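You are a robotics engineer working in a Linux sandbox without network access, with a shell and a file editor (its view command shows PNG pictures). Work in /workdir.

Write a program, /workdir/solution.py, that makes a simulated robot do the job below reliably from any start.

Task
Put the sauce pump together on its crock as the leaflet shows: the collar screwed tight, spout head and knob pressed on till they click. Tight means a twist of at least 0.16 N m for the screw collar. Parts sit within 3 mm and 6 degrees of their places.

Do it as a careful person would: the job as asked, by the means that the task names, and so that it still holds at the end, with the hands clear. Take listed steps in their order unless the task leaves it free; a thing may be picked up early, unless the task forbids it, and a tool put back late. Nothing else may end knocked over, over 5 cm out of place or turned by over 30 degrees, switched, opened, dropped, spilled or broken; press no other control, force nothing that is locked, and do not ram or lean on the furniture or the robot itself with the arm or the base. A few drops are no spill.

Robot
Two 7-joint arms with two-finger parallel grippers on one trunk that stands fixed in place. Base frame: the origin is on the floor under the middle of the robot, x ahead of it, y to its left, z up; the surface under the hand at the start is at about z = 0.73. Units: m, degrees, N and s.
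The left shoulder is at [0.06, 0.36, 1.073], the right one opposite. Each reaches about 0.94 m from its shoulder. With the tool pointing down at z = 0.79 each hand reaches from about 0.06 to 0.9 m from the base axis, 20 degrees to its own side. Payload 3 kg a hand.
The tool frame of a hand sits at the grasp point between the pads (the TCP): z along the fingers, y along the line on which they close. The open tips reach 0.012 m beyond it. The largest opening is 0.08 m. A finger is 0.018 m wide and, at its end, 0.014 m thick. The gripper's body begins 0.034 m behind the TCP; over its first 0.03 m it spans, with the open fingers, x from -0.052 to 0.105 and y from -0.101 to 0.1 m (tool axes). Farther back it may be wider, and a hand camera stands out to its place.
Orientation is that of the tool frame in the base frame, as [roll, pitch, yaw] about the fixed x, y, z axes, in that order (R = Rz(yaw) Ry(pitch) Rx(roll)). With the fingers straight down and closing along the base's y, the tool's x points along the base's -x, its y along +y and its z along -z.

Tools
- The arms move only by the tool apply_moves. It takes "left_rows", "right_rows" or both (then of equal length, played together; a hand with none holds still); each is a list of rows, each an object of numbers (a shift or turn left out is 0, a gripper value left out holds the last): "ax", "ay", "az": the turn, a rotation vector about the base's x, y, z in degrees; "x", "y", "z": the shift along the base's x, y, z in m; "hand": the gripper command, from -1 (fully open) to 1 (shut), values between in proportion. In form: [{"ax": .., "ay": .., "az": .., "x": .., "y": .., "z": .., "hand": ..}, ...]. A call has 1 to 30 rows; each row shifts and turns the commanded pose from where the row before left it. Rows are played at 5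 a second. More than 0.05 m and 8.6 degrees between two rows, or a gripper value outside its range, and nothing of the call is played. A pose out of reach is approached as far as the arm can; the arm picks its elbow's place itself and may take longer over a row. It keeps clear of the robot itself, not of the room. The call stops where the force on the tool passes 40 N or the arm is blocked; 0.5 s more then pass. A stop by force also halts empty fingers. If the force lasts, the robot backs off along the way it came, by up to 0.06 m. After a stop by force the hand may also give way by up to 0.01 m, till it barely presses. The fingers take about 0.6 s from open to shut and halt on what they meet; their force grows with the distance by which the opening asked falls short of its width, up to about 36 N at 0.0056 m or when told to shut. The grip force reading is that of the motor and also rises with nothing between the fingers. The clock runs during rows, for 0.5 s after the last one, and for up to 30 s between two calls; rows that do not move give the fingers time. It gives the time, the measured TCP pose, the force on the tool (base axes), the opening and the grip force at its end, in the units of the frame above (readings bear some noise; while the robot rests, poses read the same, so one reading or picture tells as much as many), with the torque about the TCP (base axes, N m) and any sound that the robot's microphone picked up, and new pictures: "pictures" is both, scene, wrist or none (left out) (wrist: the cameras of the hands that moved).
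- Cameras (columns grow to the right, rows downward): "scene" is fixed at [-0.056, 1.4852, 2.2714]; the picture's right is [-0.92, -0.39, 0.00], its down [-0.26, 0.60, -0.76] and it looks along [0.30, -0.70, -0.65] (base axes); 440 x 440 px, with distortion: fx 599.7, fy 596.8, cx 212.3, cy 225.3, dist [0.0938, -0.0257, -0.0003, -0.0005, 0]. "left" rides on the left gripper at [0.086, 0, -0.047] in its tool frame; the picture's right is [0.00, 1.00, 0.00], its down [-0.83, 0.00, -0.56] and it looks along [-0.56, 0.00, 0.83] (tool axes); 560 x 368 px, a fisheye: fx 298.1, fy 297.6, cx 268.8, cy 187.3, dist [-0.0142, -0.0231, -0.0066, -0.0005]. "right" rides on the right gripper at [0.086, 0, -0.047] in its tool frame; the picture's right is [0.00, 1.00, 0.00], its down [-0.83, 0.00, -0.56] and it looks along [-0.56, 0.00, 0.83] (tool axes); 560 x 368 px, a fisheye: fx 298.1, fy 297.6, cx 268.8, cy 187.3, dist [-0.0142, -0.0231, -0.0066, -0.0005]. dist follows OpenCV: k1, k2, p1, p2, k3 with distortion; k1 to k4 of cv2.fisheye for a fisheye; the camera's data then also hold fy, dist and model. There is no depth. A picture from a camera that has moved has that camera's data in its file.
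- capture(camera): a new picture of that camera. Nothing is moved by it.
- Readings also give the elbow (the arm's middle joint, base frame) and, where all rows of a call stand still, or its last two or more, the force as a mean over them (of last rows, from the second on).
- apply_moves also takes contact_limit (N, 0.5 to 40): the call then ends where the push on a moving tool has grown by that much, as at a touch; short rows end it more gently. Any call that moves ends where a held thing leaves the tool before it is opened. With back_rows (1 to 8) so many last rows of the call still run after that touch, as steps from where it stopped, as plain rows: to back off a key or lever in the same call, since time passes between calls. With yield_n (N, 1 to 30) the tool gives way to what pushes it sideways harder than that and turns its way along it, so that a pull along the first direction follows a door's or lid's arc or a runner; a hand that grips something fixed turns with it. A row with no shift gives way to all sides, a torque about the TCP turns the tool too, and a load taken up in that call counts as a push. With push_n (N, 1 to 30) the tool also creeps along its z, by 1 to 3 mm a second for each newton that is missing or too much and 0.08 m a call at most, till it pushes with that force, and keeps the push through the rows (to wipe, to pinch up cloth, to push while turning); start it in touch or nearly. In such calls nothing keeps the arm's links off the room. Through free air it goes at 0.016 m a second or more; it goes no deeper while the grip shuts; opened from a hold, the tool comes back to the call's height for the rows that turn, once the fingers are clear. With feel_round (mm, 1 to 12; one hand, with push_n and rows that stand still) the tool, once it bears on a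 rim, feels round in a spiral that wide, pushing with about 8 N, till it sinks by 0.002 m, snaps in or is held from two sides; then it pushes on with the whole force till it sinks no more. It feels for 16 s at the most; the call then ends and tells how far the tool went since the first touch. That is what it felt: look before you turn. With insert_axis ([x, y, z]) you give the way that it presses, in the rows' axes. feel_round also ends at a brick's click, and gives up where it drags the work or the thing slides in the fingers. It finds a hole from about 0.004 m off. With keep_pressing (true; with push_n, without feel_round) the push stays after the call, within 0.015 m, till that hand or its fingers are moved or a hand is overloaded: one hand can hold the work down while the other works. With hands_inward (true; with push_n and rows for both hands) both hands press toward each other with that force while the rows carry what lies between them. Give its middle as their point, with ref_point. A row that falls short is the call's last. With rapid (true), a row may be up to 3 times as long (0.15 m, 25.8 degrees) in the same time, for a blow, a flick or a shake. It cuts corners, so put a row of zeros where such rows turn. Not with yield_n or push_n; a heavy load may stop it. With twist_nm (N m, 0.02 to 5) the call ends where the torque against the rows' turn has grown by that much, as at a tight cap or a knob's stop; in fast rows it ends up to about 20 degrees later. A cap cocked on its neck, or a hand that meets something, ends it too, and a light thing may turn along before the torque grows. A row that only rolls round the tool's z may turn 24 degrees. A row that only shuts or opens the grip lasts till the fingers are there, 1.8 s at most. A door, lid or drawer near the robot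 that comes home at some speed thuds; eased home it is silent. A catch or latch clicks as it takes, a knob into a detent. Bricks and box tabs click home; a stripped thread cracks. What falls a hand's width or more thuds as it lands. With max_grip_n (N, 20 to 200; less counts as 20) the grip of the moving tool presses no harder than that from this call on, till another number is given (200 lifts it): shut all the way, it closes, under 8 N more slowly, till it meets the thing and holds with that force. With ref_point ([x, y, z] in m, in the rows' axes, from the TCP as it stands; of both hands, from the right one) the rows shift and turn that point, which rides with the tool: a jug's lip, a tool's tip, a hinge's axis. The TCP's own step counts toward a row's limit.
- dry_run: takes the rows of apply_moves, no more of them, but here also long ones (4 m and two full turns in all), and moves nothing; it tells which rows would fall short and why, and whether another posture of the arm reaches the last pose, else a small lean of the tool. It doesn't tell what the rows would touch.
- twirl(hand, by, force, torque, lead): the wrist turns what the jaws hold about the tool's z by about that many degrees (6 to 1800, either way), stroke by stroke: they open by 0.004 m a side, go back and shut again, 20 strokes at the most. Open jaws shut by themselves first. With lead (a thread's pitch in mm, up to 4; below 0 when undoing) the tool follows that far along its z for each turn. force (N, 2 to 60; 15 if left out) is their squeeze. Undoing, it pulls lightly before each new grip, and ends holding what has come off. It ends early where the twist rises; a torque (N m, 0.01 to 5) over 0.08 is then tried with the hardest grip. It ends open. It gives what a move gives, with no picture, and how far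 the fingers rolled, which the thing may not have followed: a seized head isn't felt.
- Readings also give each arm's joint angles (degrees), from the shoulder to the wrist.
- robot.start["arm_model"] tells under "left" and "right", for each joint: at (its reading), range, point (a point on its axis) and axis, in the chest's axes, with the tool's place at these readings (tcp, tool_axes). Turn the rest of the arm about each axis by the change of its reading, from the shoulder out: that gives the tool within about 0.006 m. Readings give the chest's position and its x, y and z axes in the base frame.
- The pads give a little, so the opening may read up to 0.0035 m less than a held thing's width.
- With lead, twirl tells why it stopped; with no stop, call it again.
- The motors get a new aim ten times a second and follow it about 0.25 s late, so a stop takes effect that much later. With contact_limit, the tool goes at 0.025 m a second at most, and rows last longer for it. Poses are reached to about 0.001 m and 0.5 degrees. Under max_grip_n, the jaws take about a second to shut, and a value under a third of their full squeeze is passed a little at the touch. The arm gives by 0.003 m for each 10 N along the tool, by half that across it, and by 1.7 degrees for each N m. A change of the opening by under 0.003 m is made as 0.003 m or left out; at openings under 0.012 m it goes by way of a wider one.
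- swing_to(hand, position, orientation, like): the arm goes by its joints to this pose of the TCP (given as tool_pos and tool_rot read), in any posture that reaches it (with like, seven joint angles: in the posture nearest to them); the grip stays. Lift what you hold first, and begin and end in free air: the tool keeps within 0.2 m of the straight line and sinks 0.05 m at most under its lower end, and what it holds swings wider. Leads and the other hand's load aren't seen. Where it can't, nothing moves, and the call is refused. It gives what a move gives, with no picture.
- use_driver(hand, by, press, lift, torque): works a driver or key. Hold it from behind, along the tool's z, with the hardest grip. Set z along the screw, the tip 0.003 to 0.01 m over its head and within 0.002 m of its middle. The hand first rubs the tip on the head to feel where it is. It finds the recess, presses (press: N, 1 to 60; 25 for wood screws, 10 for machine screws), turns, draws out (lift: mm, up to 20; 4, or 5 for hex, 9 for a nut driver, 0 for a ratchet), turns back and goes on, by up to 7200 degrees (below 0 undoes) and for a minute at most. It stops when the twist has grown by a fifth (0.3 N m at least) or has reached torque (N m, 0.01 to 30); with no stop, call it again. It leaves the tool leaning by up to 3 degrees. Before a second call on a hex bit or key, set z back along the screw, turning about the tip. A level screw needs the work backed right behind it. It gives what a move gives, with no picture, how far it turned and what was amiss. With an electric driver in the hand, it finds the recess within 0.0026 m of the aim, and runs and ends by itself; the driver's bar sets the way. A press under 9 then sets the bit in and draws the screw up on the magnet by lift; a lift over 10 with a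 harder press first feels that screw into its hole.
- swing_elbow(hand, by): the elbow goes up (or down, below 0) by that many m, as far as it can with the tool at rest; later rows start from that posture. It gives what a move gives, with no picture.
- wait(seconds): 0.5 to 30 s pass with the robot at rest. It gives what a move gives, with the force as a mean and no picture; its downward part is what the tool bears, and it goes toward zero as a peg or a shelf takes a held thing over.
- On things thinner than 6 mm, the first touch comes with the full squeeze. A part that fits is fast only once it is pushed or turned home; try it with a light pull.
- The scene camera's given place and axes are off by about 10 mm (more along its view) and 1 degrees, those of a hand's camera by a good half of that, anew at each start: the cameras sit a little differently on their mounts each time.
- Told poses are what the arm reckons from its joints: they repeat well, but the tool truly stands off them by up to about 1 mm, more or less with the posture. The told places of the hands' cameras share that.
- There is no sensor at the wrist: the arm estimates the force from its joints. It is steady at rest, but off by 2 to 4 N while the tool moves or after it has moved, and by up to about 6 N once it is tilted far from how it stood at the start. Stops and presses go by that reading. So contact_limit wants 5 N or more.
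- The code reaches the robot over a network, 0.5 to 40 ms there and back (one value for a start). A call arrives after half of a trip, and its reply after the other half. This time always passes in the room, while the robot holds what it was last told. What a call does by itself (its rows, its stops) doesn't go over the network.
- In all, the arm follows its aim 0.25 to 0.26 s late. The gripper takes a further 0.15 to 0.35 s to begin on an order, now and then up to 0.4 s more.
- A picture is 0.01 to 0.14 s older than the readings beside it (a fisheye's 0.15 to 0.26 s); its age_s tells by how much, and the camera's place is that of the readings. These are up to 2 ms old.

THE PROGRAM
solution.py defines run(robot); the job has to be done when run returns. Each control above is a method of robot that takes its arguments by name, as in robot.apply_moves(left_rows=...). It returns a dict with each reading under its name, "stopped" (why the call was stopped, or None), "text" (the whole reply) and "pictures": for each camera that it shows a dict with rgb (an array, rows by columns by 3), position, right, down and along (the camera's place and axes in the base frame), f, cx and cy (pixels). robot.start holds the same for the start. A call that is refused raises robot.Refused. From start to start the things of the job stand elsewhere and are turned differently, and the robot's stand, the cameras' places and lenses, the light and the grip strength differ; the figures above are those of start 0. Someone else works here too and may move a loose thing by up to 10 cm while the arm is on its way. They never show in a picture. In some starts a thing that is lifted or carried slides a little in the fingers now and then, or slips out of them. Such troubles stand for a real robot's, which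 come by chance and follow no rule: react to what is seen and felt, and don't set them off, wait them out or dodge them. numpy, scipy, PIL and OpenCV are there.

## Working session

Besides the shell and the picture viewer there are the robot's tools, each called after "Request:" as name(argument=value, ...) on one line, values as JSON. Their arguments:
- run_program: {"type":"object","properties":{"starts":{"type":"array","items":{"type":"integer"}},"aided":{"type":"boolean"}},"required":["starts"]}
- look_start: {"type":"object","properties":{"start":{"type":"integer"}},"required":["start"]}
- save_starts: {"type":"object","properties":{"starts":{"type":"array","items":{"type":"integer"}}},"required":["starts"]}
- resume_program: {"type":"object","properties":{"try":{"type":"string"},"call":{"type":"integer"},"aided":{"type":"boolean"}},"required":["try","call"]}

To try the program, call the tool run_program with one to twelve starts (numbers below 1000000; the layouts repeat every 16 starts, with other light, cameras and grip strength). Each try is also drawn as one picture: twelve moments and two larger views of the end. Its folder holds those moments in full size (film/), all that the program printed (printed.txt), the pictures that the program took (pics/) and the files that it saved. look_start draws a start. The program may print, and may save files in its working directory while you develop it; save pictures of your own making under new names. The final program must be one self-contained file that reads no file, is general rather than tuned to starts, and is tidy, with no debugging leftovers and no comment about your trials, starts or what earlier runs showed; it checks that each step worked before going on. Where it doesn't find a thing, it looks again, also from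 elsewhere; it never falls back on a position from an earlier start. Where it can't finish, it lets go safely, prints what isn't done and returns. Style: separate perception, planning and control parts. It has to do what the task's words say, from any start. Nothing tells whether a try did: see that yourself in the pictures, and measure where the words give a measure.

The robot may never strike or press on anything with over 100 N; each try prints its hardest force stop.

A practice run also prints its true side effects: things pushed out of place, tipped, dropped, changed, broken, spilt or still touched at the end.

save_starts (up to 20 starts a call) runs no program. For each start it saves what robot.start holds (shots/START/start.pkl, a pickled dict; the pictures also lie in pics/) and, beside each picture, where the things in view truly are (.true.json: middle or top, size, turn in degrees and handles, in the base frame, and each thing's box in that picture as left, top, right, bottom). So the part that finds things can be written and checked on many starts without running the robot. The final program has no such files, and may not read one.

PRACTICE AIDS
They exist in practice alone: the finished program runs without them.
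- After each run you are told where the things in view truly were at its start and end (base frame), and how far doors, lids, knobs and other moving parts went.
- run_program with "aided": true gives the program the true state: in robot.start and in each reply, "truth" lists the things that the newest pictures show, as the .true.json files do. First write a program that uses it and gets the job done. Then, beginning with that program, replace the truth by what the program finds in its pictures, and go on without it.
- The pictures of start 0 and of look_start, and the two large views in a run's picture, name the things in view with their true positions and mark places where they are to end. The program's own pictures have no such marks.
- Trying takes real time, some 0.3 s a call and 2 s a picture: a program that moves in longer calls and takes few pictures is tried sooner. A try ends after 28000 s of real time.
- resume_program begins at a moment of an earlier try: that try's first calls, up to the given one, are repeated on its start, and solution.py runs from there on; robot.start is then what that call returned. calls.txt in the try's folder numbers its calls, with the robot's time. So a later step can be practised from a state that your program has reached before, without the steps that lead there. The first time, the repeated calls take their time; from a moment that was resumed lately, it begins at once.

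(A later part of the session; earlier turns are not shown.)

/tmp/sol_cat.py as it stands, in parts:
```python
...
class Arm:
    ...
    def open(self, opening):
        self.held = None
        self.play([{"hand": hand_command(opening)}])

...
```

Request:
run_program(starts=[4000,4001,4002,4003,4004,4005,4006,4007,4008,4009,4010,4014], aided=false)

```text
start 4000: the program ran to its end; ended at 502 s after 174 calls; force stops 0; side effects: none; picture: runs/054_start4000/film.png
truly, at the start (base frame, m): sauce crock middle [0.723, -0.07, 0.782], turned -4.0 degrees; crock lid middle [0.763, 0.221, 0.744], turned 38.0 degrees; pump barrel middle [0.66, 0.057, 0.794], turned -87.0 degrees; valve ball middle [0.863, -0.16, 0.739], turned 121.0 degrees; pump spring middle [0.53, -0.123, 0.76], turned 54.0 degrees; pump plunger middle [0.582, -0.048, 0.774], turned 165.0 degrees; screw collar middle [0.625, 0.194, 0.747], turned -126.0 degrees; spout head middle [0.555, 0.079, 0.747], turned -118.0 degrees; push knob middle [0.764, 0.104, 0.74], turned -103.0 degrees; large tier middle [0.61, -0.347, 0.743], turned -90.0 degrees; small parts board middle [0.6, -0.138, 0.742], turned -90.0 degrees; crank grip middle [0.65, 0.375, 0.752], turned -90.0 degrees; tier spacer middle [0.59, -0.478, 0.738], turned -90.0 degrees; fountain basin middle [0.78, -0.333, 0.745], turned -90.0 degrees; churn crank middle [0.6, 0.485, 0.753], turned -90.0 degrees; crank nut middle [0.72, 0.375, 0.741], turned -90.0 degrees
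truly, at the end (base frame, m): sauce crock middle [0.794, -0.096, 0.782], turned -5.0 degrees; crock lid middle [0.794, -0.096, 0.842], turned -110.0 degrees; pump barrel middle [0.66, 0.057, 0.794], turned -87.0 degrees; valve ball middle [0.863, -0.16, 0.739], turned 121.0 degrees; pump spring middle [0.53, -0.123, 0.76], turned 54.0 degrees; pump plunger middle [0.582, -0.048, 0.774], turned 165.0 degrees; screw collar middle [0.625, 0.194, 0.747], turned -126.0 degrees; spout head middle [0.555, 0.079, 0.747], turned -118.0 degrees; push knob middle [0.764, 0.104, 0.74], turned -103.0 degrees; tier spacer middle [0.59, -0.478, 0.738], turned -90.0 degrees; churn crank middle [0.6, 0.485, 0.753], turned -90.0 degrees; tier spacer middle [0.59, -0.558, 0.738], turned -90.0 degrees; large tier middle [0.61, -0.347, 0.743], turned -90.0 degrees; crank grip middle [0.65, 0.375, 0.752], turned -90.0 degrees
Setback: the fingers closed to 0.0000 m instead of 0.007 m
Setback: the crock isn't where it was
Setback: the crock isn't where it was
Setback: the crock isn't where it was
Setback: the lid slipped out of the fingers
Not done: lid, barrel, ball, spring, plunger, collar, spout head, knob

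start 4001: the program ran to its end; ended at 953 s after 516 calls; force stops 0; side effects: none; picture: runs/054_start4001/film.png
truly, at the start (base frame, m): sauce crock middle [0.696, 0.151, 0.782], turned 68.0 degrees; crock lid middle [0.557, 0.255, 0.744], turned 0.0 degrees; pump barrel middle [0.713, 0.034, 0.794], turned 87.0 degrees; valve ball middle [0.666, -0.113, 0.739], turned 160.0 degrees; pump spring middle [0.577, -0.2, 0.76], turned 42.0 degrees; pump plunger middle [0.566, 0.077, 0.774], turned -84.0 degrees; screw collar middle [0.537, 0.142, 0.747], turned 12.0 degrees; spout head middle [0.811, 0.024, 0.747], turned -123.0 degrees; push knob middle [0.827, 0.216, 0.74], turned -122.0 degrees; large tier middle [0.61, -0.297, 0.743], turned -90.0 degrees; small parts board middle [0.6, -0.087, 0.742], turned -90.0 degrees; fountain basin middle [0.78, -0.282, 0.745], turned -90.0 degrees; tier spacer middle [0.59, -0.427, 0.738], turned -90.0 degrees; crank grip middle [0.65, 0.425, 0.752], turned -90.0 degrees; fountain base middle [0.74, -0.467, 0.772], turned -90.0 degrees; crank nut middle [0.72, 0.425, 0.741], turned -90.0 degrees
truly, at the end (base frame, m): sauce crock middle [0.7, 0.15, 0.782], turned 63.0 degrees; crock lid middle [0.7, 0.151, 0.842], turned -21.0 degrees; pump plunger middle [0.7, 0.151, 0.874], turned -131.0 degrees; screw collar middle [0.7, 0.151, 0.859], turned 1.0 degrees; spout head middle [0.729, 0.136, 0.923], turned 64.0 degrees; push knob middle [0.7, 0.151, 0.942], turned -143.0 degrees; tier spacer middle [0.59, -0.507, 0.738], turned -90.0 degrees; tier spacer middle [0.59, -0.427, 0.738], turned -90.0 degrees; churn crank middle [0.6, 0.535, 0.753], turned -90.0 degrees; crank grip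 middle [0.65, 0.425, 0.752], turned -90.0 degrees; large tier middle [0.61, -0.297, 0.743], turned -90.0 degrees
Setback: the spout head slipped out of the fingers
Setback: the spout head slipped out of the fingers
The pump is put together.

start 4002: the program ran to its end; ended at 862 s after 468 calls; force stops 0; side effects: none; picture: runs/054_start4002/film.png
truly, at the start (base frame, m): sauce crock middle [0.761, 0.058, 0.782], turned 141.0 degrees; crock lid middle [0.77, 0.22, 0.744], turned -114.0 degrees; pump barrel middle [0.845, -0.075, 0.794], turned 61.0 degrees; valve ball middle [0.56, 0.072, 0.739], turned -13.0 degrees; pump spring middle [0.67, -0.105, 0.76], turned 134.0 degrees; pump plunger middle [0.786, -0.19, 0.774], turned 71.0 degrees; screw collar middle [0.582, 0.177, 0.747], turned -108.0 degrees; spout head middle [0.729, -0.149, 0.747], turned 172.0 degrees; push knob middle [0.559, -0.015, 0.74], turned 25.0 degrees; small parts board middle [0.6, -0.137, 0.742], turned -90.0 degrees; crank grip middle [0.65, 0.375, 0.752], turned -90.0 degrees; large tier middle [0.61, -0.347, 0.743], turned -90.0 degrees; churn crank middle [0.6, 0.485, 0.753], turned -90.0 degrees; crank nut middle [0.72, 0.375, 0.741], turned -90.0 degrees
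truly, at the end (base frame, m): sauce crock middle [0.762, 0.057, 0.782], turned 138.0 degrees; crock lid middle [0.76, 0.057, 0.842], turned -133.0 degrees; pump plunger middle [0.761, 0.057, 0.874], turned 7.0 degrees; screw collar middle [0.76, 0.057, 0.86], turned -120.0 degrees; spout head middle [0.783, 0.081, 0.923], turned 138.0 degrees; push knob middle [0.761, 0.057, 0.942], turned -7.0 degrees; tier spacer middle [0.59, -0.477, 0.738], turned -90.0 degrees; churn crank middle [0.6, 0.485, 0.753], turned -90.0 degrees; tier spacer middle [0.59, -0.557, 0.738], turned -90.0 degrees; large tier middle [0.61, -0.347, 0.743], turned -90.0 degrees; crank grip middle [0.65, 0.375, 0.752], turned -90.0 degrees
Setback: the plunger slipped out of the fingers
Setback: the fingers closed to 0.0000 m instead of 0.05 m
The pump is put together.

start 4003: the program ran to its end; ended at 680 s after 383 calls; force stops 0; side effects: none; picture: runs/054_start4003/film.png
truly, at the start (base frame, m): sauce crock middle [0.742, 0.069, 0.782], turned 72.0 degrees; crock lid middle [0.703, 0.211, 0.744], turned 90.0 degrees; pump barrel middle [0.494, -0.055, 0.794], turned -47.0 degrees; valve ball middle [0.722, -0.182, 0.739], turned -113.0 degrees; pump spring middle [0.561, -0.071, 0.76], turned -33.0 degrees; pump plunger middle [0.615, -0.049, 0.774], turned -135.0 degrees; screw collar middle [0.53, 0.107, 0.747], turned -96.0 degrees; spout head middle [0.736, -0.075, 0.747], turned 156.0 degrees; push knob middle [0.513, 0.014, 0.74], turned -74.0 degrees; crank grip middle [0.6, 0.325, 0.752], turned -90.0 degrees; crank nut middle [0.67, 0.325, 0.741], turned -90.0 degrees; small parts board middle [0.55, -0.187, 0.742], turned -90.0 degrees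; can lid middle [0.65, 0.43, 0.743], turned -90.0 degrees; churn crank middle [0.55, 0.435, 0.753], turned -90.0 degrees; fountain basin middle [0.73, -0.382, 0.745], turned -90.0 degrees; leaflet middle [0.947, -0.042, 0.863], turned -91.0 degrees
truly, at the end (base frame, m): sauce crock middle [0.743, 0.068, 0.782], turned 70.0 degrees; crock lid middle [0.743, 0.068, 0.842], turned -26.0 degrees; pump plunger middle [0.743, 0.069, 0.874], turned -144.0 degrees; screw collar middle [0.743, 0.068, 0.859], turned -96.0 degrees; spout head middle [0.773, 0.057, 0.923], turned 69.0 degrees; push knob middle [0.743, 0.069, 0.942], turned -47.0 degrees; tier spacer middle [0.54, -0.527, 0.738], turned -90.0 degrees; churn crank middle [0.55, 0.435, 0.753], turned -90.0 degrees; large tier middle [0.56, -0.397, 0.743], turned -90.0 degrees; tier spacer middle [0.54, -0.607, 0.738], turned -90.0 degrees; crank grip middle [0.6, 0.325, 0.752], turned -90.0 degrees; can lid middle [0.65, 0.43, 0.743], turned -90.0 degrees; churn bridge middle [0.65, 0.54, 0.737], turned 0.0 degrees
The pump is put together.

start 4004: the program ran to its end; ended at 706 s after 412 calls; force stops 0; side effects: none; picture: runs/054_start4004/film.png
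truly, at the start (base frame, m): sauce crock middle [0.771, 0.05, 0.782], turned -94.0 degrees; crock lid middle [0.738, 0.22, 0.744], turned 179.0 degrees; pump barrel middle [0.627, 0.016, 0.794], turned -49.0 degrees; valve ball middle [0.547, 0.209, 0.739], turned 166.0 degrees; pump spring middle [0.673, 0.085, 0.76], turned -51.0 degrees; pump plunger middle [0.601, 0.087, 0.774], turned 45.0 degrees; screw collar middle [0.607, 0.254, 0.747], turned 103.0 degrees; spout head middle [0.766, -0.087, 0.747], turned -59.0 degrees; push knob middle [0.639, 0.324, 0.74], turned 13.0 degrees; small parts board middle [0.6, -0.087, 0.742], turned -90.0 degrees; large tier middle [0.61, -0.297, 0.743], turned -90.0 degrees; fountain basin middle [0.78, -0.282, 0.745], turned -90.0 degrees; crank grip middle [0.65, 0.425, 0.752], turned -90.0 degrees; tier spacer middle [0.59, -0.427, 0.738], turned -90.0 degrees; crank nut middle [0.72, 0.425, 0.741], turned -90.0 degrees
truly, at the end (base frame, m): sauce crock middle [0.768, 0.044, 0.782], turned -106.0 degrees; crock lid middle [0.767, 0.044, 0.842], turned 128.0 degrees; pump plunger middle [0.768, 0.045, 0.874], turned -33.0 degrees; screw collar middle [0.767, 0.044, 0.859], turned 51.0 degrees; spout head middle [0.737, 0.053, 0.923], turned -105.0 degrees; push knob middle [0.768, 0.045, 0.942], turned -100.0 degrees; tier spacer middle [0.59, -0.507, 0.738], turned -90.0 degrees; tier spacer middle [0.59, -0.427, 0.738], turned -90.0 degrees; churn crank middle [0.6, 0.535, 0.753], turned -90.0 degrees; crank grip middle [0.65, 0.425, 0.752], turned -90.0 degrees; large tier middle [0.61, -0.297, 0.743], turned -90.0 degrees
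Setback: the collar isn't where it was
The pump is put together.

start 4005: the program ran to its end; ended at 605 s after 368 calls; force stops 0; side effects: none; picture: runs/054_start4005/film.png
truly, at the start (base frame, m): sauce crock middle [0.742, -0.022, 0.782], turned 8.0 degrees; crock lid middle [0.737, 0.139, 0.744], turned -42.0 degrees; pump barrel middle [0.518, -0.061, 0.794], turned -3.0 degrees; valve ball middle [0.489, -0.157, 0.739], turned 159.0 degrees; pump spring middle [0.519, 0.057, 0.76], turned 143.0 degrees; pump plunger middle [0.776, -0.164, 0.774], turned -110.0 degrees; screw collar middle [0.619, 0.15, 0.747], turned -92.0 degrees; spout head middle [0.607, -0.035, 0.747], turned -98.0 degrees; push knob middle [0.502, 0.144, 0.74], turned -43.0 degrees; crank grip middle [0.6, 0.325, 0.752], turned -90.0 degrees; crank nut middle [0.67, 0.325, 0.741], turned -90.0 degrees; churn crank middle [0.55, 0.435, 0.753], turned -90.0 degrees; can lid middle [0.65, 0.43, 0.743], turned -90.0 degrees; small parts board middle [0.55, -0.188, 0.742], turned -90.0 degrees; churn bridge middle [0.65, 0.54, 0.737], turned 0.0 degrees; large tier middle [0.56, -0.397, 0.743], turned -90.0 degrees
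truly, at the end (base frame, m): sauce crock middle [0.74, -0.021, 0.782], turned 7.0 degrees; crock lid middle [0.739, -0.022, 0.842], turned -57.0 degrees; pump barrel middle [0.739, -0.022, 0.809], turned -14.0 degrees; valve ball middle [0.739, -0.022, 0.758], turned -44.0 degrees; pump spring middle [0.739, -0.022, 0.8], turned 116.0 degrees; pump plunger middle [0.74, -0.022, 0.874], turned -131.0 degrees; screw collar middle [0.739, -0.022, 0.86], turned -106.0 degrees; spout head middle [0.744, -0.053, 0.924], turned 7.0 degrees; push knob middle [0.74, -0.021, 0.942], turned -49.0 degrees; tier spacer middle [0.54, -0.528, 0.738], turned -90.0 degrees; churn crank middle [0.55, 0.435, 0.753], turned -90.0 degrees; large tier middle [0.56, -0.397, 0.743], turned -90.0 degrees; tier spacer middle [0.54, -0.608, 0.738], turned -90.0 degrees; crank grip middle [0.6, 0.325, 0.752], turned -90.0 degrees; can lid middle [0.65, 0.43, 0.743], turned -90.0 degrees; churn bridge middle [0.65, 0.54, 0.737], turned 0.0 degrees
The pump is put together.

start 4006: the program ran to its end; ended at 657 s after 393 calls; force stops 0; side effects: none; picture: runs/054_start4006/film.png
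truly, at the start (base frame, m): sauce crock middle [0.686, 0.118, 0.782], turned -87.0 degrees; crock lid middle [0.744, 0.286, 0.744], turned 138.0 degrees; pump barrel middle [0.78, -0.005, 0.794], turned 28.0 degrees; valve ball middle [0.723, -0.085, 0.739], turned 23.0 degrees; pump spring middle [0.795, 0.091, 0.76], turned -124.0 degrees; pump plunger middle [0.79, 0.157, 0.774], turned 131.0 degrees; screw collar middle [0.606, 0.29, 0.747], turned 75.0 degrees; spout head middle [0.578, 0.166, 0.747], turned 178.0 degrees; push knob middle [0.51, 0.197, 0.74], turned 64.0 degrees; small parts board middle [0.55, -0.038, 0.742], turned -90.0 degrees; crank grip middle [0.6, 0.475, 0.752], turned -90.0 degrees; crank nut middle [0.67, 0.475, 0.741], turned -90.0 degrees; large tier middle [0.56, -0.247, 0.743], turned -90.0 degrees; churn crank middle [0.55, 0.585, 0.753], turned -90.0 degrees; can lid middle [0.65, 0.58, 0.743], turned -90.0 degrees
truly, at the end (base frame, m): sauce crock middle [0.686, 0.117, 0.782], turned -88.0 degrees; crock lid middle [0.686, 0.116, 0.842], turned 116.0 degrees; pump plunger middle [0.685, 0.116, 0.874], turned 87.0 degrees; screw collar middle [0.686, 0.116, 0.859], turned 49.0 degrees; spout head middle [0.653, 0.115, 0.924], turned -90.0 degrees; push knob middle [0.685, 0.115, 0.942], turned 88.0 degrees; tier spacer middle [0.54, -0.458, 0.738], turned -90.0 degrees; tier spacer middle [0.54, -0.378, 0.738], turned -90.0 degrees; crank grip middle [0.6, 0.475, 0.752], turned -90.0 degrees; churn crank middle [0.55, 0.585, 0.753], turned -90.0 degrees; can lid middle [0.65, 0.58, 0.743], turned -90.0 degrees; crank nut middle [0.67, 0.475, 0.741], turned -90.0 degrees; large tier middle [0.56, -0.247, 0.743],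 turned -90.0 degrees
The pump is put together.

start 4007: the program ran to its end; ended at 626 s after 380 calls; force stops 0; side effects: none; picture: runs/054_start4007/film.png
truly, at the start (base frame, m): sauce crock middle [0.621, 0.119, 0.782], turned -14.0 degrees; crock lid middle [0.767, 0.311, 0.744], turned 73.0 degrees; pump barrel middle [0.752, 0.195, 0.794], turned 21.0 degrees; valve ball middle [0.757, -0.14, 0.739], turned -127.0 degrees; pump spring middle [0.485, -0.112, 0.76], turned 1.0 degrees; pump plunger middle [0.583, 0.014, 0.774], turned -102.0 degrees; screw collar middle [0.491, 0.201, 0.747], turned 6.0 degrees; spout head middle [0.723, -0.01, 0.747], turned 55.0 degrees; push knob middle [0.639, 0.241, 0.74], turned -94.0 degrees; crank grip middle [0.6, 0.425, 0.752], turned -90.0 degrees; small parts board middle [0.55, -0.088, 0.742], turned -90.0 degrees; large tier middle [0.56, -0.297, 0.743], turned -90.0 degrees; churn crank middle [0.55, 0.535, 0.753], turned -90.0 degrees; crank nut middle [0.67, 0.425, 0.741], turned -90.0 degrees; fountain basin middle [0.73, -0.283, 0.745], turned -90.0 degrees; can lid middle [0.65, 0.53, 0.743], turned -90.0 degrees
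truly, at the end (base frame, m): sauce crock middle [0.62, 0.119, 0.782], turned -16.0 degrees; crock lid middle [0.619, 0.12, 0.842], turned -37.0 degrees; pump plunger middle [0.619, 0.12, 0.874], turned 133.0 degrees; screw collar middle [0.619, 0.12, 0.859], turned -3.0 degrees; spout head middle [0.61, 0.089, 0.923], turned -16.0 degrees; push knob middle [0.619, 0.12, 0.942], turned -116.0 degrees; tier spacer middle [0.54, -0.508, 0.738], turned -90.0 degrees; tier spacer middle [0.54, -0.428, 0.738], turned -90.0 degrees; churn crank middle [0.55, 0.535, 0.753], turned -90.0 degrees; crank grip middle [0.6, 0.425, 0.752], turned -90.0 degrees; large tier middle [0.56, -0.297, 0.743], turned -90.0 degrees; can lid middle [0.65, 0.53, 0.743], turned -90.0 degrees; fountain base middle [0.69, -0.467, 0.772], turned -90.0 degrees; crank nut middle [0.67, 0.425, 0.741], turned -90.0 degrees
The pump is put together.

start 4008: the program ran to its end; ended at 632 s after 395 calls; force stops 0; side effects: none; picture: runs/054_start4008/film.png
truly, at the start (base frame, m): sauce crock middle [0.656, -0.032, 0.782], turned -140.0 degrees; crock lid middle [0.728, 0.134, 0.744], turned 148.0 degrees; pump barrel middle [0.79, -0.136, 0.794], turned 163.0 degrees; valve ball middle [0.532, -0.081, 0.739], turned 30.0 degrees; pump spring middle [0.605, 0.169, 0.76], turned 44.0 degrees; pump plunger middle [0.512, -0.005, 0.774], turned 42.0 degrees; screw collar middle [0.579, 0.094, 0.747], turned -85.0 degrees; spout head middle [0.684, -0.222, 0.747], turned 143.0 degrees; push knob middle [0.494, 0.183, 0.74], turned -172.0 degrees; crank grip middle [0.6, 0.325, 0.752], turned -90.0 degrees; churn crank middle [0.55, 0.435, 0.753], turned -90.0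 degrees; crank nut middle [0.67, 0.325, 0.741], turned -90.0 degrees; small parts board middle [0.55, -0.187, 0.742], turned -90.0 degrees; large tier middle [0.56, -0.397, 0.743], turned -90.0 degrees; can lid middle [0.65, 0.43, 0.743], turned -90.0 degrees; fountain basin middle [0.73, -0.382, 0.745], turned -90.0 degrees
truly, at the end (base frame, m): sauce crock middle [0.664, -0.028, 0.782], turned -152.0 degrees; crock lid middle [0.665, -0.029, 0.842], turned 116.0 degrees; pump plunger middle [0.665, -0.029, 0.874], turned -16.0 degrees; screw collar middle [0.665, -0.029, 0.86], turned -104.0 degrees; spout head middle [0.65, -0.001, 0.923], turned -152.0 degrees; push knob middle [0.664, -0.029, 0.942], turned 70.0 degrees; tier spacer middle [0.54, -0.527, 0.738], turned -90.0 degrees; churn crank middle [0.55, 0.435, 0.753], turned -90.0 degrees; large tier middle [0.56, -0.397, 0.743], turned -90.0 degrees; tier spacer middle [0.54, -0.607, 0.738], turned -90.0 degrees; crank grip middle [0.6, 0.325, 0.752], turned -90.0 degrees; can lid middle [0.65, 0.43, 0.743], turned -90.0 degrees; churn bridge middle [0.65, 0.54, 0.737], turned 0.0 degrees
The pump is put together.

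start 4009: the program ran to its end; ended at 706 s after 407 calls; force stops 0; side effects: none; picture: runs/054_start4009/film.png
truly, at the start (base frame, m): sauce crock middle [0.596, -0.046, 0.782], turned 99.0 degrees; crock lid middle [0.641, 0.145, 0.744], turned -7.0 degrees; pump barrel middle [0.664, -0.256, 0.794], turned -133.0 degrees; valve ball middle [0.573, -0.297, 0.739], turned 53.0 degrees; pump spring middle [0.697, -0.196, 0.76], turned -57.0 degrees; pump plunger middle [0.77, -0.2, 0.774], turned -57.0 degrees; screw collar middle [0.708, 0.002, 0.747], turned 175.0 degrees; spout head middle [0.775, -0.107, 0.747], turned 82.0 degrees; push knob middle [0.528, 0.164, 0.74], turned -75.0 degrees; small parts board middle [0.55, -0.187, 0.742], turned -90.0 degrees; large tier middle [0.56, -0.397, 0.743], turned -90.0 degrees; crank grip middle [0.6, 0.325, 0.752], turned -90.0 degrees; fountain basin middle [0.73, -0.382, 0.745], turned -90.0 degrees; tier spacer middle [0.54, -0.527, 0.738], turned -90.0 degrees; crank nut middle [0.67, 0.325, 0.741], turned -90.0 degrees; churn crank middle [0.55, 0.435, 0.753], turned -90.0 degrees
truly, at the end (base frame, m): sauce crock middle [0.595, -0.045, 0.782], turned 96.0 degrees; crock lid middle [0.594, -0.044, 0.842], turned -21.0 degrees; pump plunger middle [0.594, -0.044, 0.874], turned -73.0 degrees; screw collar middle [0.594, -0.044, 0.859], turned 162.0 degrees; spout head middle [0.627, -0.041, 0.923], turned 96.0 degrees; push knob middle [0.595, -0.044, 0.942], turned -121.0 degrees; tier spacer middle [0.54, -0.527, 0.738], turned -90.0 degrees; churn crank middle [0.55, 0.435, 0.753], turned -90.0 degrees; large tier middle [0.56, -0.397, 0.743], turned -90.0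 degrees; tier spacer middle [0.54, -0.607, 0.738], turned -90.0 degrees; crank grip middle [0.6, 0.325, 0.752], turned -90.0 degrees; can lid middle [0.65, 0.43, 0.743], turned -90.0 degrees; churn bridge middle [0.65, 0.54, 0.737], turned 0.0 degrees
Setback: the spout head isn't where it was
The pump is put together.

start 4010: the program ran to its end; ended at 775 s after 428 calls; force stops 0; side effects: none; picture: runs/054_start4010/film.png
truly, at the start (base frame, m): sauce crock middle [0.552, -0.03, 0.782], turned -97.0 degrees; crock lid middle [0.662, 0.128, 0.744], turned 80.0 degrees; pump barrel middle [0.696, -0.212, 0.794], turned 116.0 degrees; valve ball middle [0.673, -0.053, 0.739], turned -161.0 degrees; pump spring middle [0.755, -0.108, 0.76], turned 95.0 degrees; pump plunger middle [0.754, -0.19, 0.774], turned -170.0 degrees; screw collar middle [0.536, 0.15, 0.747], turned 61.0 degrees; spout head middle [0.763, 0.008, 0.747], turned 175.0 degrees; push knob middle [0.521, 0.081, 0.74], turned -180.0 degrees; small parts board middle [0.55, -0.187, 0.742], turned -90.0 degrees; large tier middle [0.56, -0.397, 0.743], turned -90.0 degrees; fountain basin middle [0.73, -0.382, 0.745], turned -90.0 degrees; crank grip middle [0.6, 0.325, 0.752], turned -90.0 degrees; crank nut middle [0.67, 0.325, 0.741], turned -90.0 degrees; tier spacer middle [0.54, -0.527, 0.738], turned -90.0 degrees; churn crank middle [0.55, 0.435, 0.753], turned -90.0 degrees
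truly, at the end (base frame, m): sauce crock middle [0.553, -0.031, 0.782], turned -98.0 degrees; crock lid middle [0.553, -0.03, 0.842], turned -51.0 degrees; pump plunger middle [0.553, -0.03, 0.874], turned -163.0 degrees; screw collar middle [0.553, -0.03, 0.86], turned 50.0 degrees; spout head middle [0.522, -0.026, 0.924], turned -97.0 degrees; push knob middle [0.554, -0.03, 0.942], turned -148.0 degrees; tier spacer middle [0.54, -0.527, 0.738], turned -90.0 degrees; churn crank middle [0.55, 0.435, 0.753], turned -90.0 degrees; large tier middle [0.56, -0.397, 0.743], turned -90.0 degrees; tier spacer middle [0.54, -0.607, 0.738], turned -90.0 degrees; crank grip middle [0.6, 0.325, 0.752], turned -90.0 degrees; can lid middle [0.65, 0.43, 0.743], turned -90.0 degrees; churn bridge middle [0.65, 0.54, 0.737], turned 0.0 degrees
Setback: the lid isn't where it was
The pump is put together.

start 4014: the program ran to its end; ended at 1018 s after 568 calls; force stops 0; side effects: none; picture: runs/054_start4014/film.png
truly, at the start (base frame, m): sauce crock middle [0.702, 0.1, 0.782], turned -93.0 degrees; crock lid middle [0.785, 0.265, 0.744], turned -49.0 degrees; pump barrel middle [0.537, -0.107, 0.794], turned -67.0 degrees; valve ball middle [0.553, 0.267, 0.739], turned 91.0 degrees; pump spring middle [0.763, -0.002, 0.76], turned -119.0 degrees; pump plunger middle [0.727, -0.087, 0.774], turned -138.0 degrees; screw collar middle [0.635, 0.211, 0.747], turned -22.0 degrees; spout head middle [0.809, 0.118, 0.747], turned -171.0 degrees; push knob middle [0.61, 0.292, 0.74], turned -21.0 degrees; large tier middle [0.61, -0.247, 0.743], turned -90.0 degrees; fountain basin middle [0.78, -0.233, 0.745], turned -90.0 degrees; small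 parts board middle [0.6, -0.038, 0.742], turned -90.0 degrees; crank grip middle [0.65, 0.475, 0.752], turned -90.0 degrees; tier spacer middle [0.59, -0.378, 0.738], turned -90.0 degrees; fountain base middle [0.74, -0.417, 0.772], turned -90.0 degrees; crank nut middle [0.72, 0.475, 0.741], turned -90.0 degrees
truly, at the end (base frame, m): sauce crock middle [0.667, 0.102, 0.782], turned -95.0 degrees; crock lid middle [0.667, 0.103, 0.842], turned -72.0 degrees; pump plunger middle [0.667, 0.102, 0.874], turned -145.0 degrees; screw collar middle [0.667, 0.103, 0.859], turned -45.0 degrees; spout head middle [0.635, 0.105, 0.923], turned -95.0 degrees; push knob middle [0.667, 0.102, 0.942], turned -12.0 degrees; tier spacer middle [0.59, -0.458, 0.738], turned -90.0 degrees; tier spacer middle [0.59, -0.378, 0.738], turned -90.0 degrees; churn crank middle [0.6, 0.585, 0.753], turned -90.0 degrees; crank grip middle [0.65, 0.475, 0.752], turned -90.0 degrees
Setback: the spring doesn't go onto the barrel
Setback: the spout head slipped out of the fingers
The pump is put together.
```

View /workdir/runs/054_start4000/film.png

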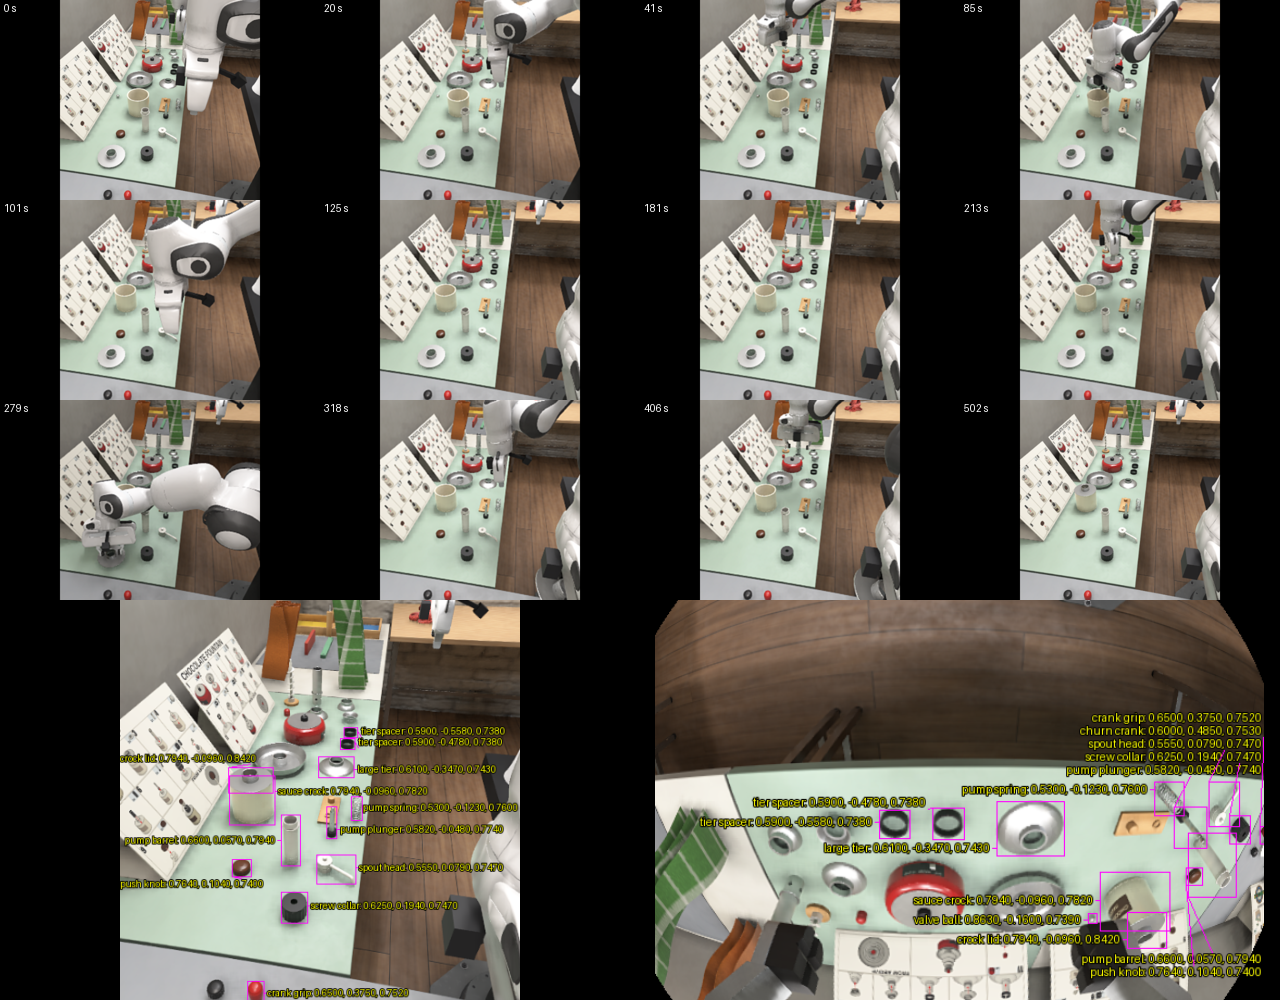

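```bash
cd /workdir; ls runs/054_start4000/pics | grep png | tr '\n' ' ' | sed 's/.png//g'; python - <<'EOF'
L=[l.split() for l in open('runs/054_start4000/calls.txt')]; t=[float(l[1]) for l in L]
print(); print(' '.join((f'[{i+1}:{t[i]:.0f}s]' if (i+1)%10==0 else '')+('d' if L[i][3]=='dry_run' else 'S' if L[i][3]=='swing_to' else '')+f'{t[i]-t[i-1]:.1f}' for i in range(1,len(t))))
EOF
```

```text
000_left 000_right 000_scene 004_left 007_left 010_left 012_left 015_left 017_left 021_right 024_right 026_right 029_right 032_right 034_right 037_right 050_left 052_left 055_left 057_left 060_left 062_left 066_right 068_right 071_right 073_right 076_right 078_right 082_left 084_left 086_left 089_left 091_left 094_left 098_right 101_right 103_right 105_right 108_right 110_right 116_left 119_left 125_left 129_left 135_right 137_right 139_right 141_right 144_right 146_right 149_left 151_left 154_left 156_left 158_left 160_left 164_left 169_right 171_right 174_right 176_right 178_right 180_right 185_left 187_left 189_left 191_left 193_left 195_left 199_left 
2.3 1.2 0.9 1.9 0.9 3.0 0.9 2.4 [10:16s]0.9 4.5 0.9 2.6 0.9 3.7 2.4 0.9 1.9 0.9 [20:37s]3.0 0.9 2.3 1.0 4.5 0.9 2.7 0.9 34.1 0.9 [30:88s]2.8 1.5 0.8 1.1 1.1 1.1 1.3 3.5 2.3 1.0 [40:104s]2.0 0.9 3.0 0.9 2.3 0.9 4.6 0.9 2.6 0.9 [50:125s]3.7 2.5 0.9 2.0 0.9 2.9 0.9 2.4 0.9 4.5 [60:144s]0.9 2.6 0.9 33.7 1.9 0.9 2.0 0.9 3.0 0.9 [70:193s]2.4 0.9 4.6 0.9 2.5 0.9 3.4 S2.1 1.9 0.9 [80:214s]2.7 1.7 2.9 0.9 2.3 1.0 4.5 0.9 2.6 0.9 [90:264s]33.3 d0.0 d0.1 3.3 0.9 3.2 1.9 0.9 1.7 1.5 [100:279s]0.9 1.6 0.9 1.2 1.3 4.4 0.9 1.7 0.9 6.4 [110:301s]3.0 1.7 1.9 1.0 2.9 0.9 2.4 0.9 4.7 0.9 [120:321s]2.6 0.9 3.8 2.4 0.9 2.0 0.9 3.0 0.9 2.3 [130:339s]0.9 4.8 0.9 2.6 0.9 36.5 2.4 0.9 1.8 1.1 [140:397s]6.4 2.3 0.9 1.9 0.9 3.0 0.9 2.3 1.0 4.7 [150:416s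]0.9 2.6 0.9 4.5 S2.9 2.3 0.9 2.0 0.9 3.0 [160:437s]0.9 2.3 0.9 4.6 0.9 2.6 0.9 36.5 2.4 0.9 [170:491s]1.7 1.2 0.9 6.3 S2.4
```

```bash
cd /workdir; cmp solution.py dev/final_v3.py && echo same; ls runs/054_start4000; ls runs/054_start4000/pics | head -80; cat runs/054_start4000/printed.txt
```

```text
same
calls.txt
film
film.png
pics
printed.txt
solution.py
000_left.json
000_left.png
000_right.json
000_right.png
000_scene.json
000_scene.png
004_left.json
004_left.png
007_left.json
007_left.png
010_left.json
010_left.png
012_left.json
012_left.png
015_left.json
015_left.png
017_left.json
017_left.png
021_right.json
021_right.png
024_right.json
024_right.png
026_right.json
026_right.png
029_right.json
029_right.png
032_right.json
032_right.png
034_right.json
034_right.png
037_right.json
037_right.png
050_left.json
050_left.png
052_left.json
052_left.png
055_left.json
055_left.png
057_left.json
057_left.png
060_left.json
060_left.png
062_left.json
062_left.png
066_right.json
066_right.png
068_right.json
068_right.png
071_right.json
071_right.png
073_right.json
073_right.png
076_right.json
076_right.png
078_right.json
078_right.png
082_left.json
082_left.png
084_left.json
084_left.png
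086_left.json
086_left.png
089_left.json
089_left.png
091_left.json
091_left.png
094_left.json
094_left.png
098_right.json
098_right.png
101_right.json
101_right.png
103_right.json
103_right.png
105_right.json
105_right.png
108_right.json
108_right.png
110_right.json
110_right.png
Setback: the fingers closed to 0.0000 m instead of 0.007 m
Setback: the crock isn't where it was
Setback: the crock isn't where it was
Setback: the crock isn't where it was
Setback: the lid slipped out of the fingers
Not done: lid, barrel, ball, spring, plunger, collar, spout head, knob
```

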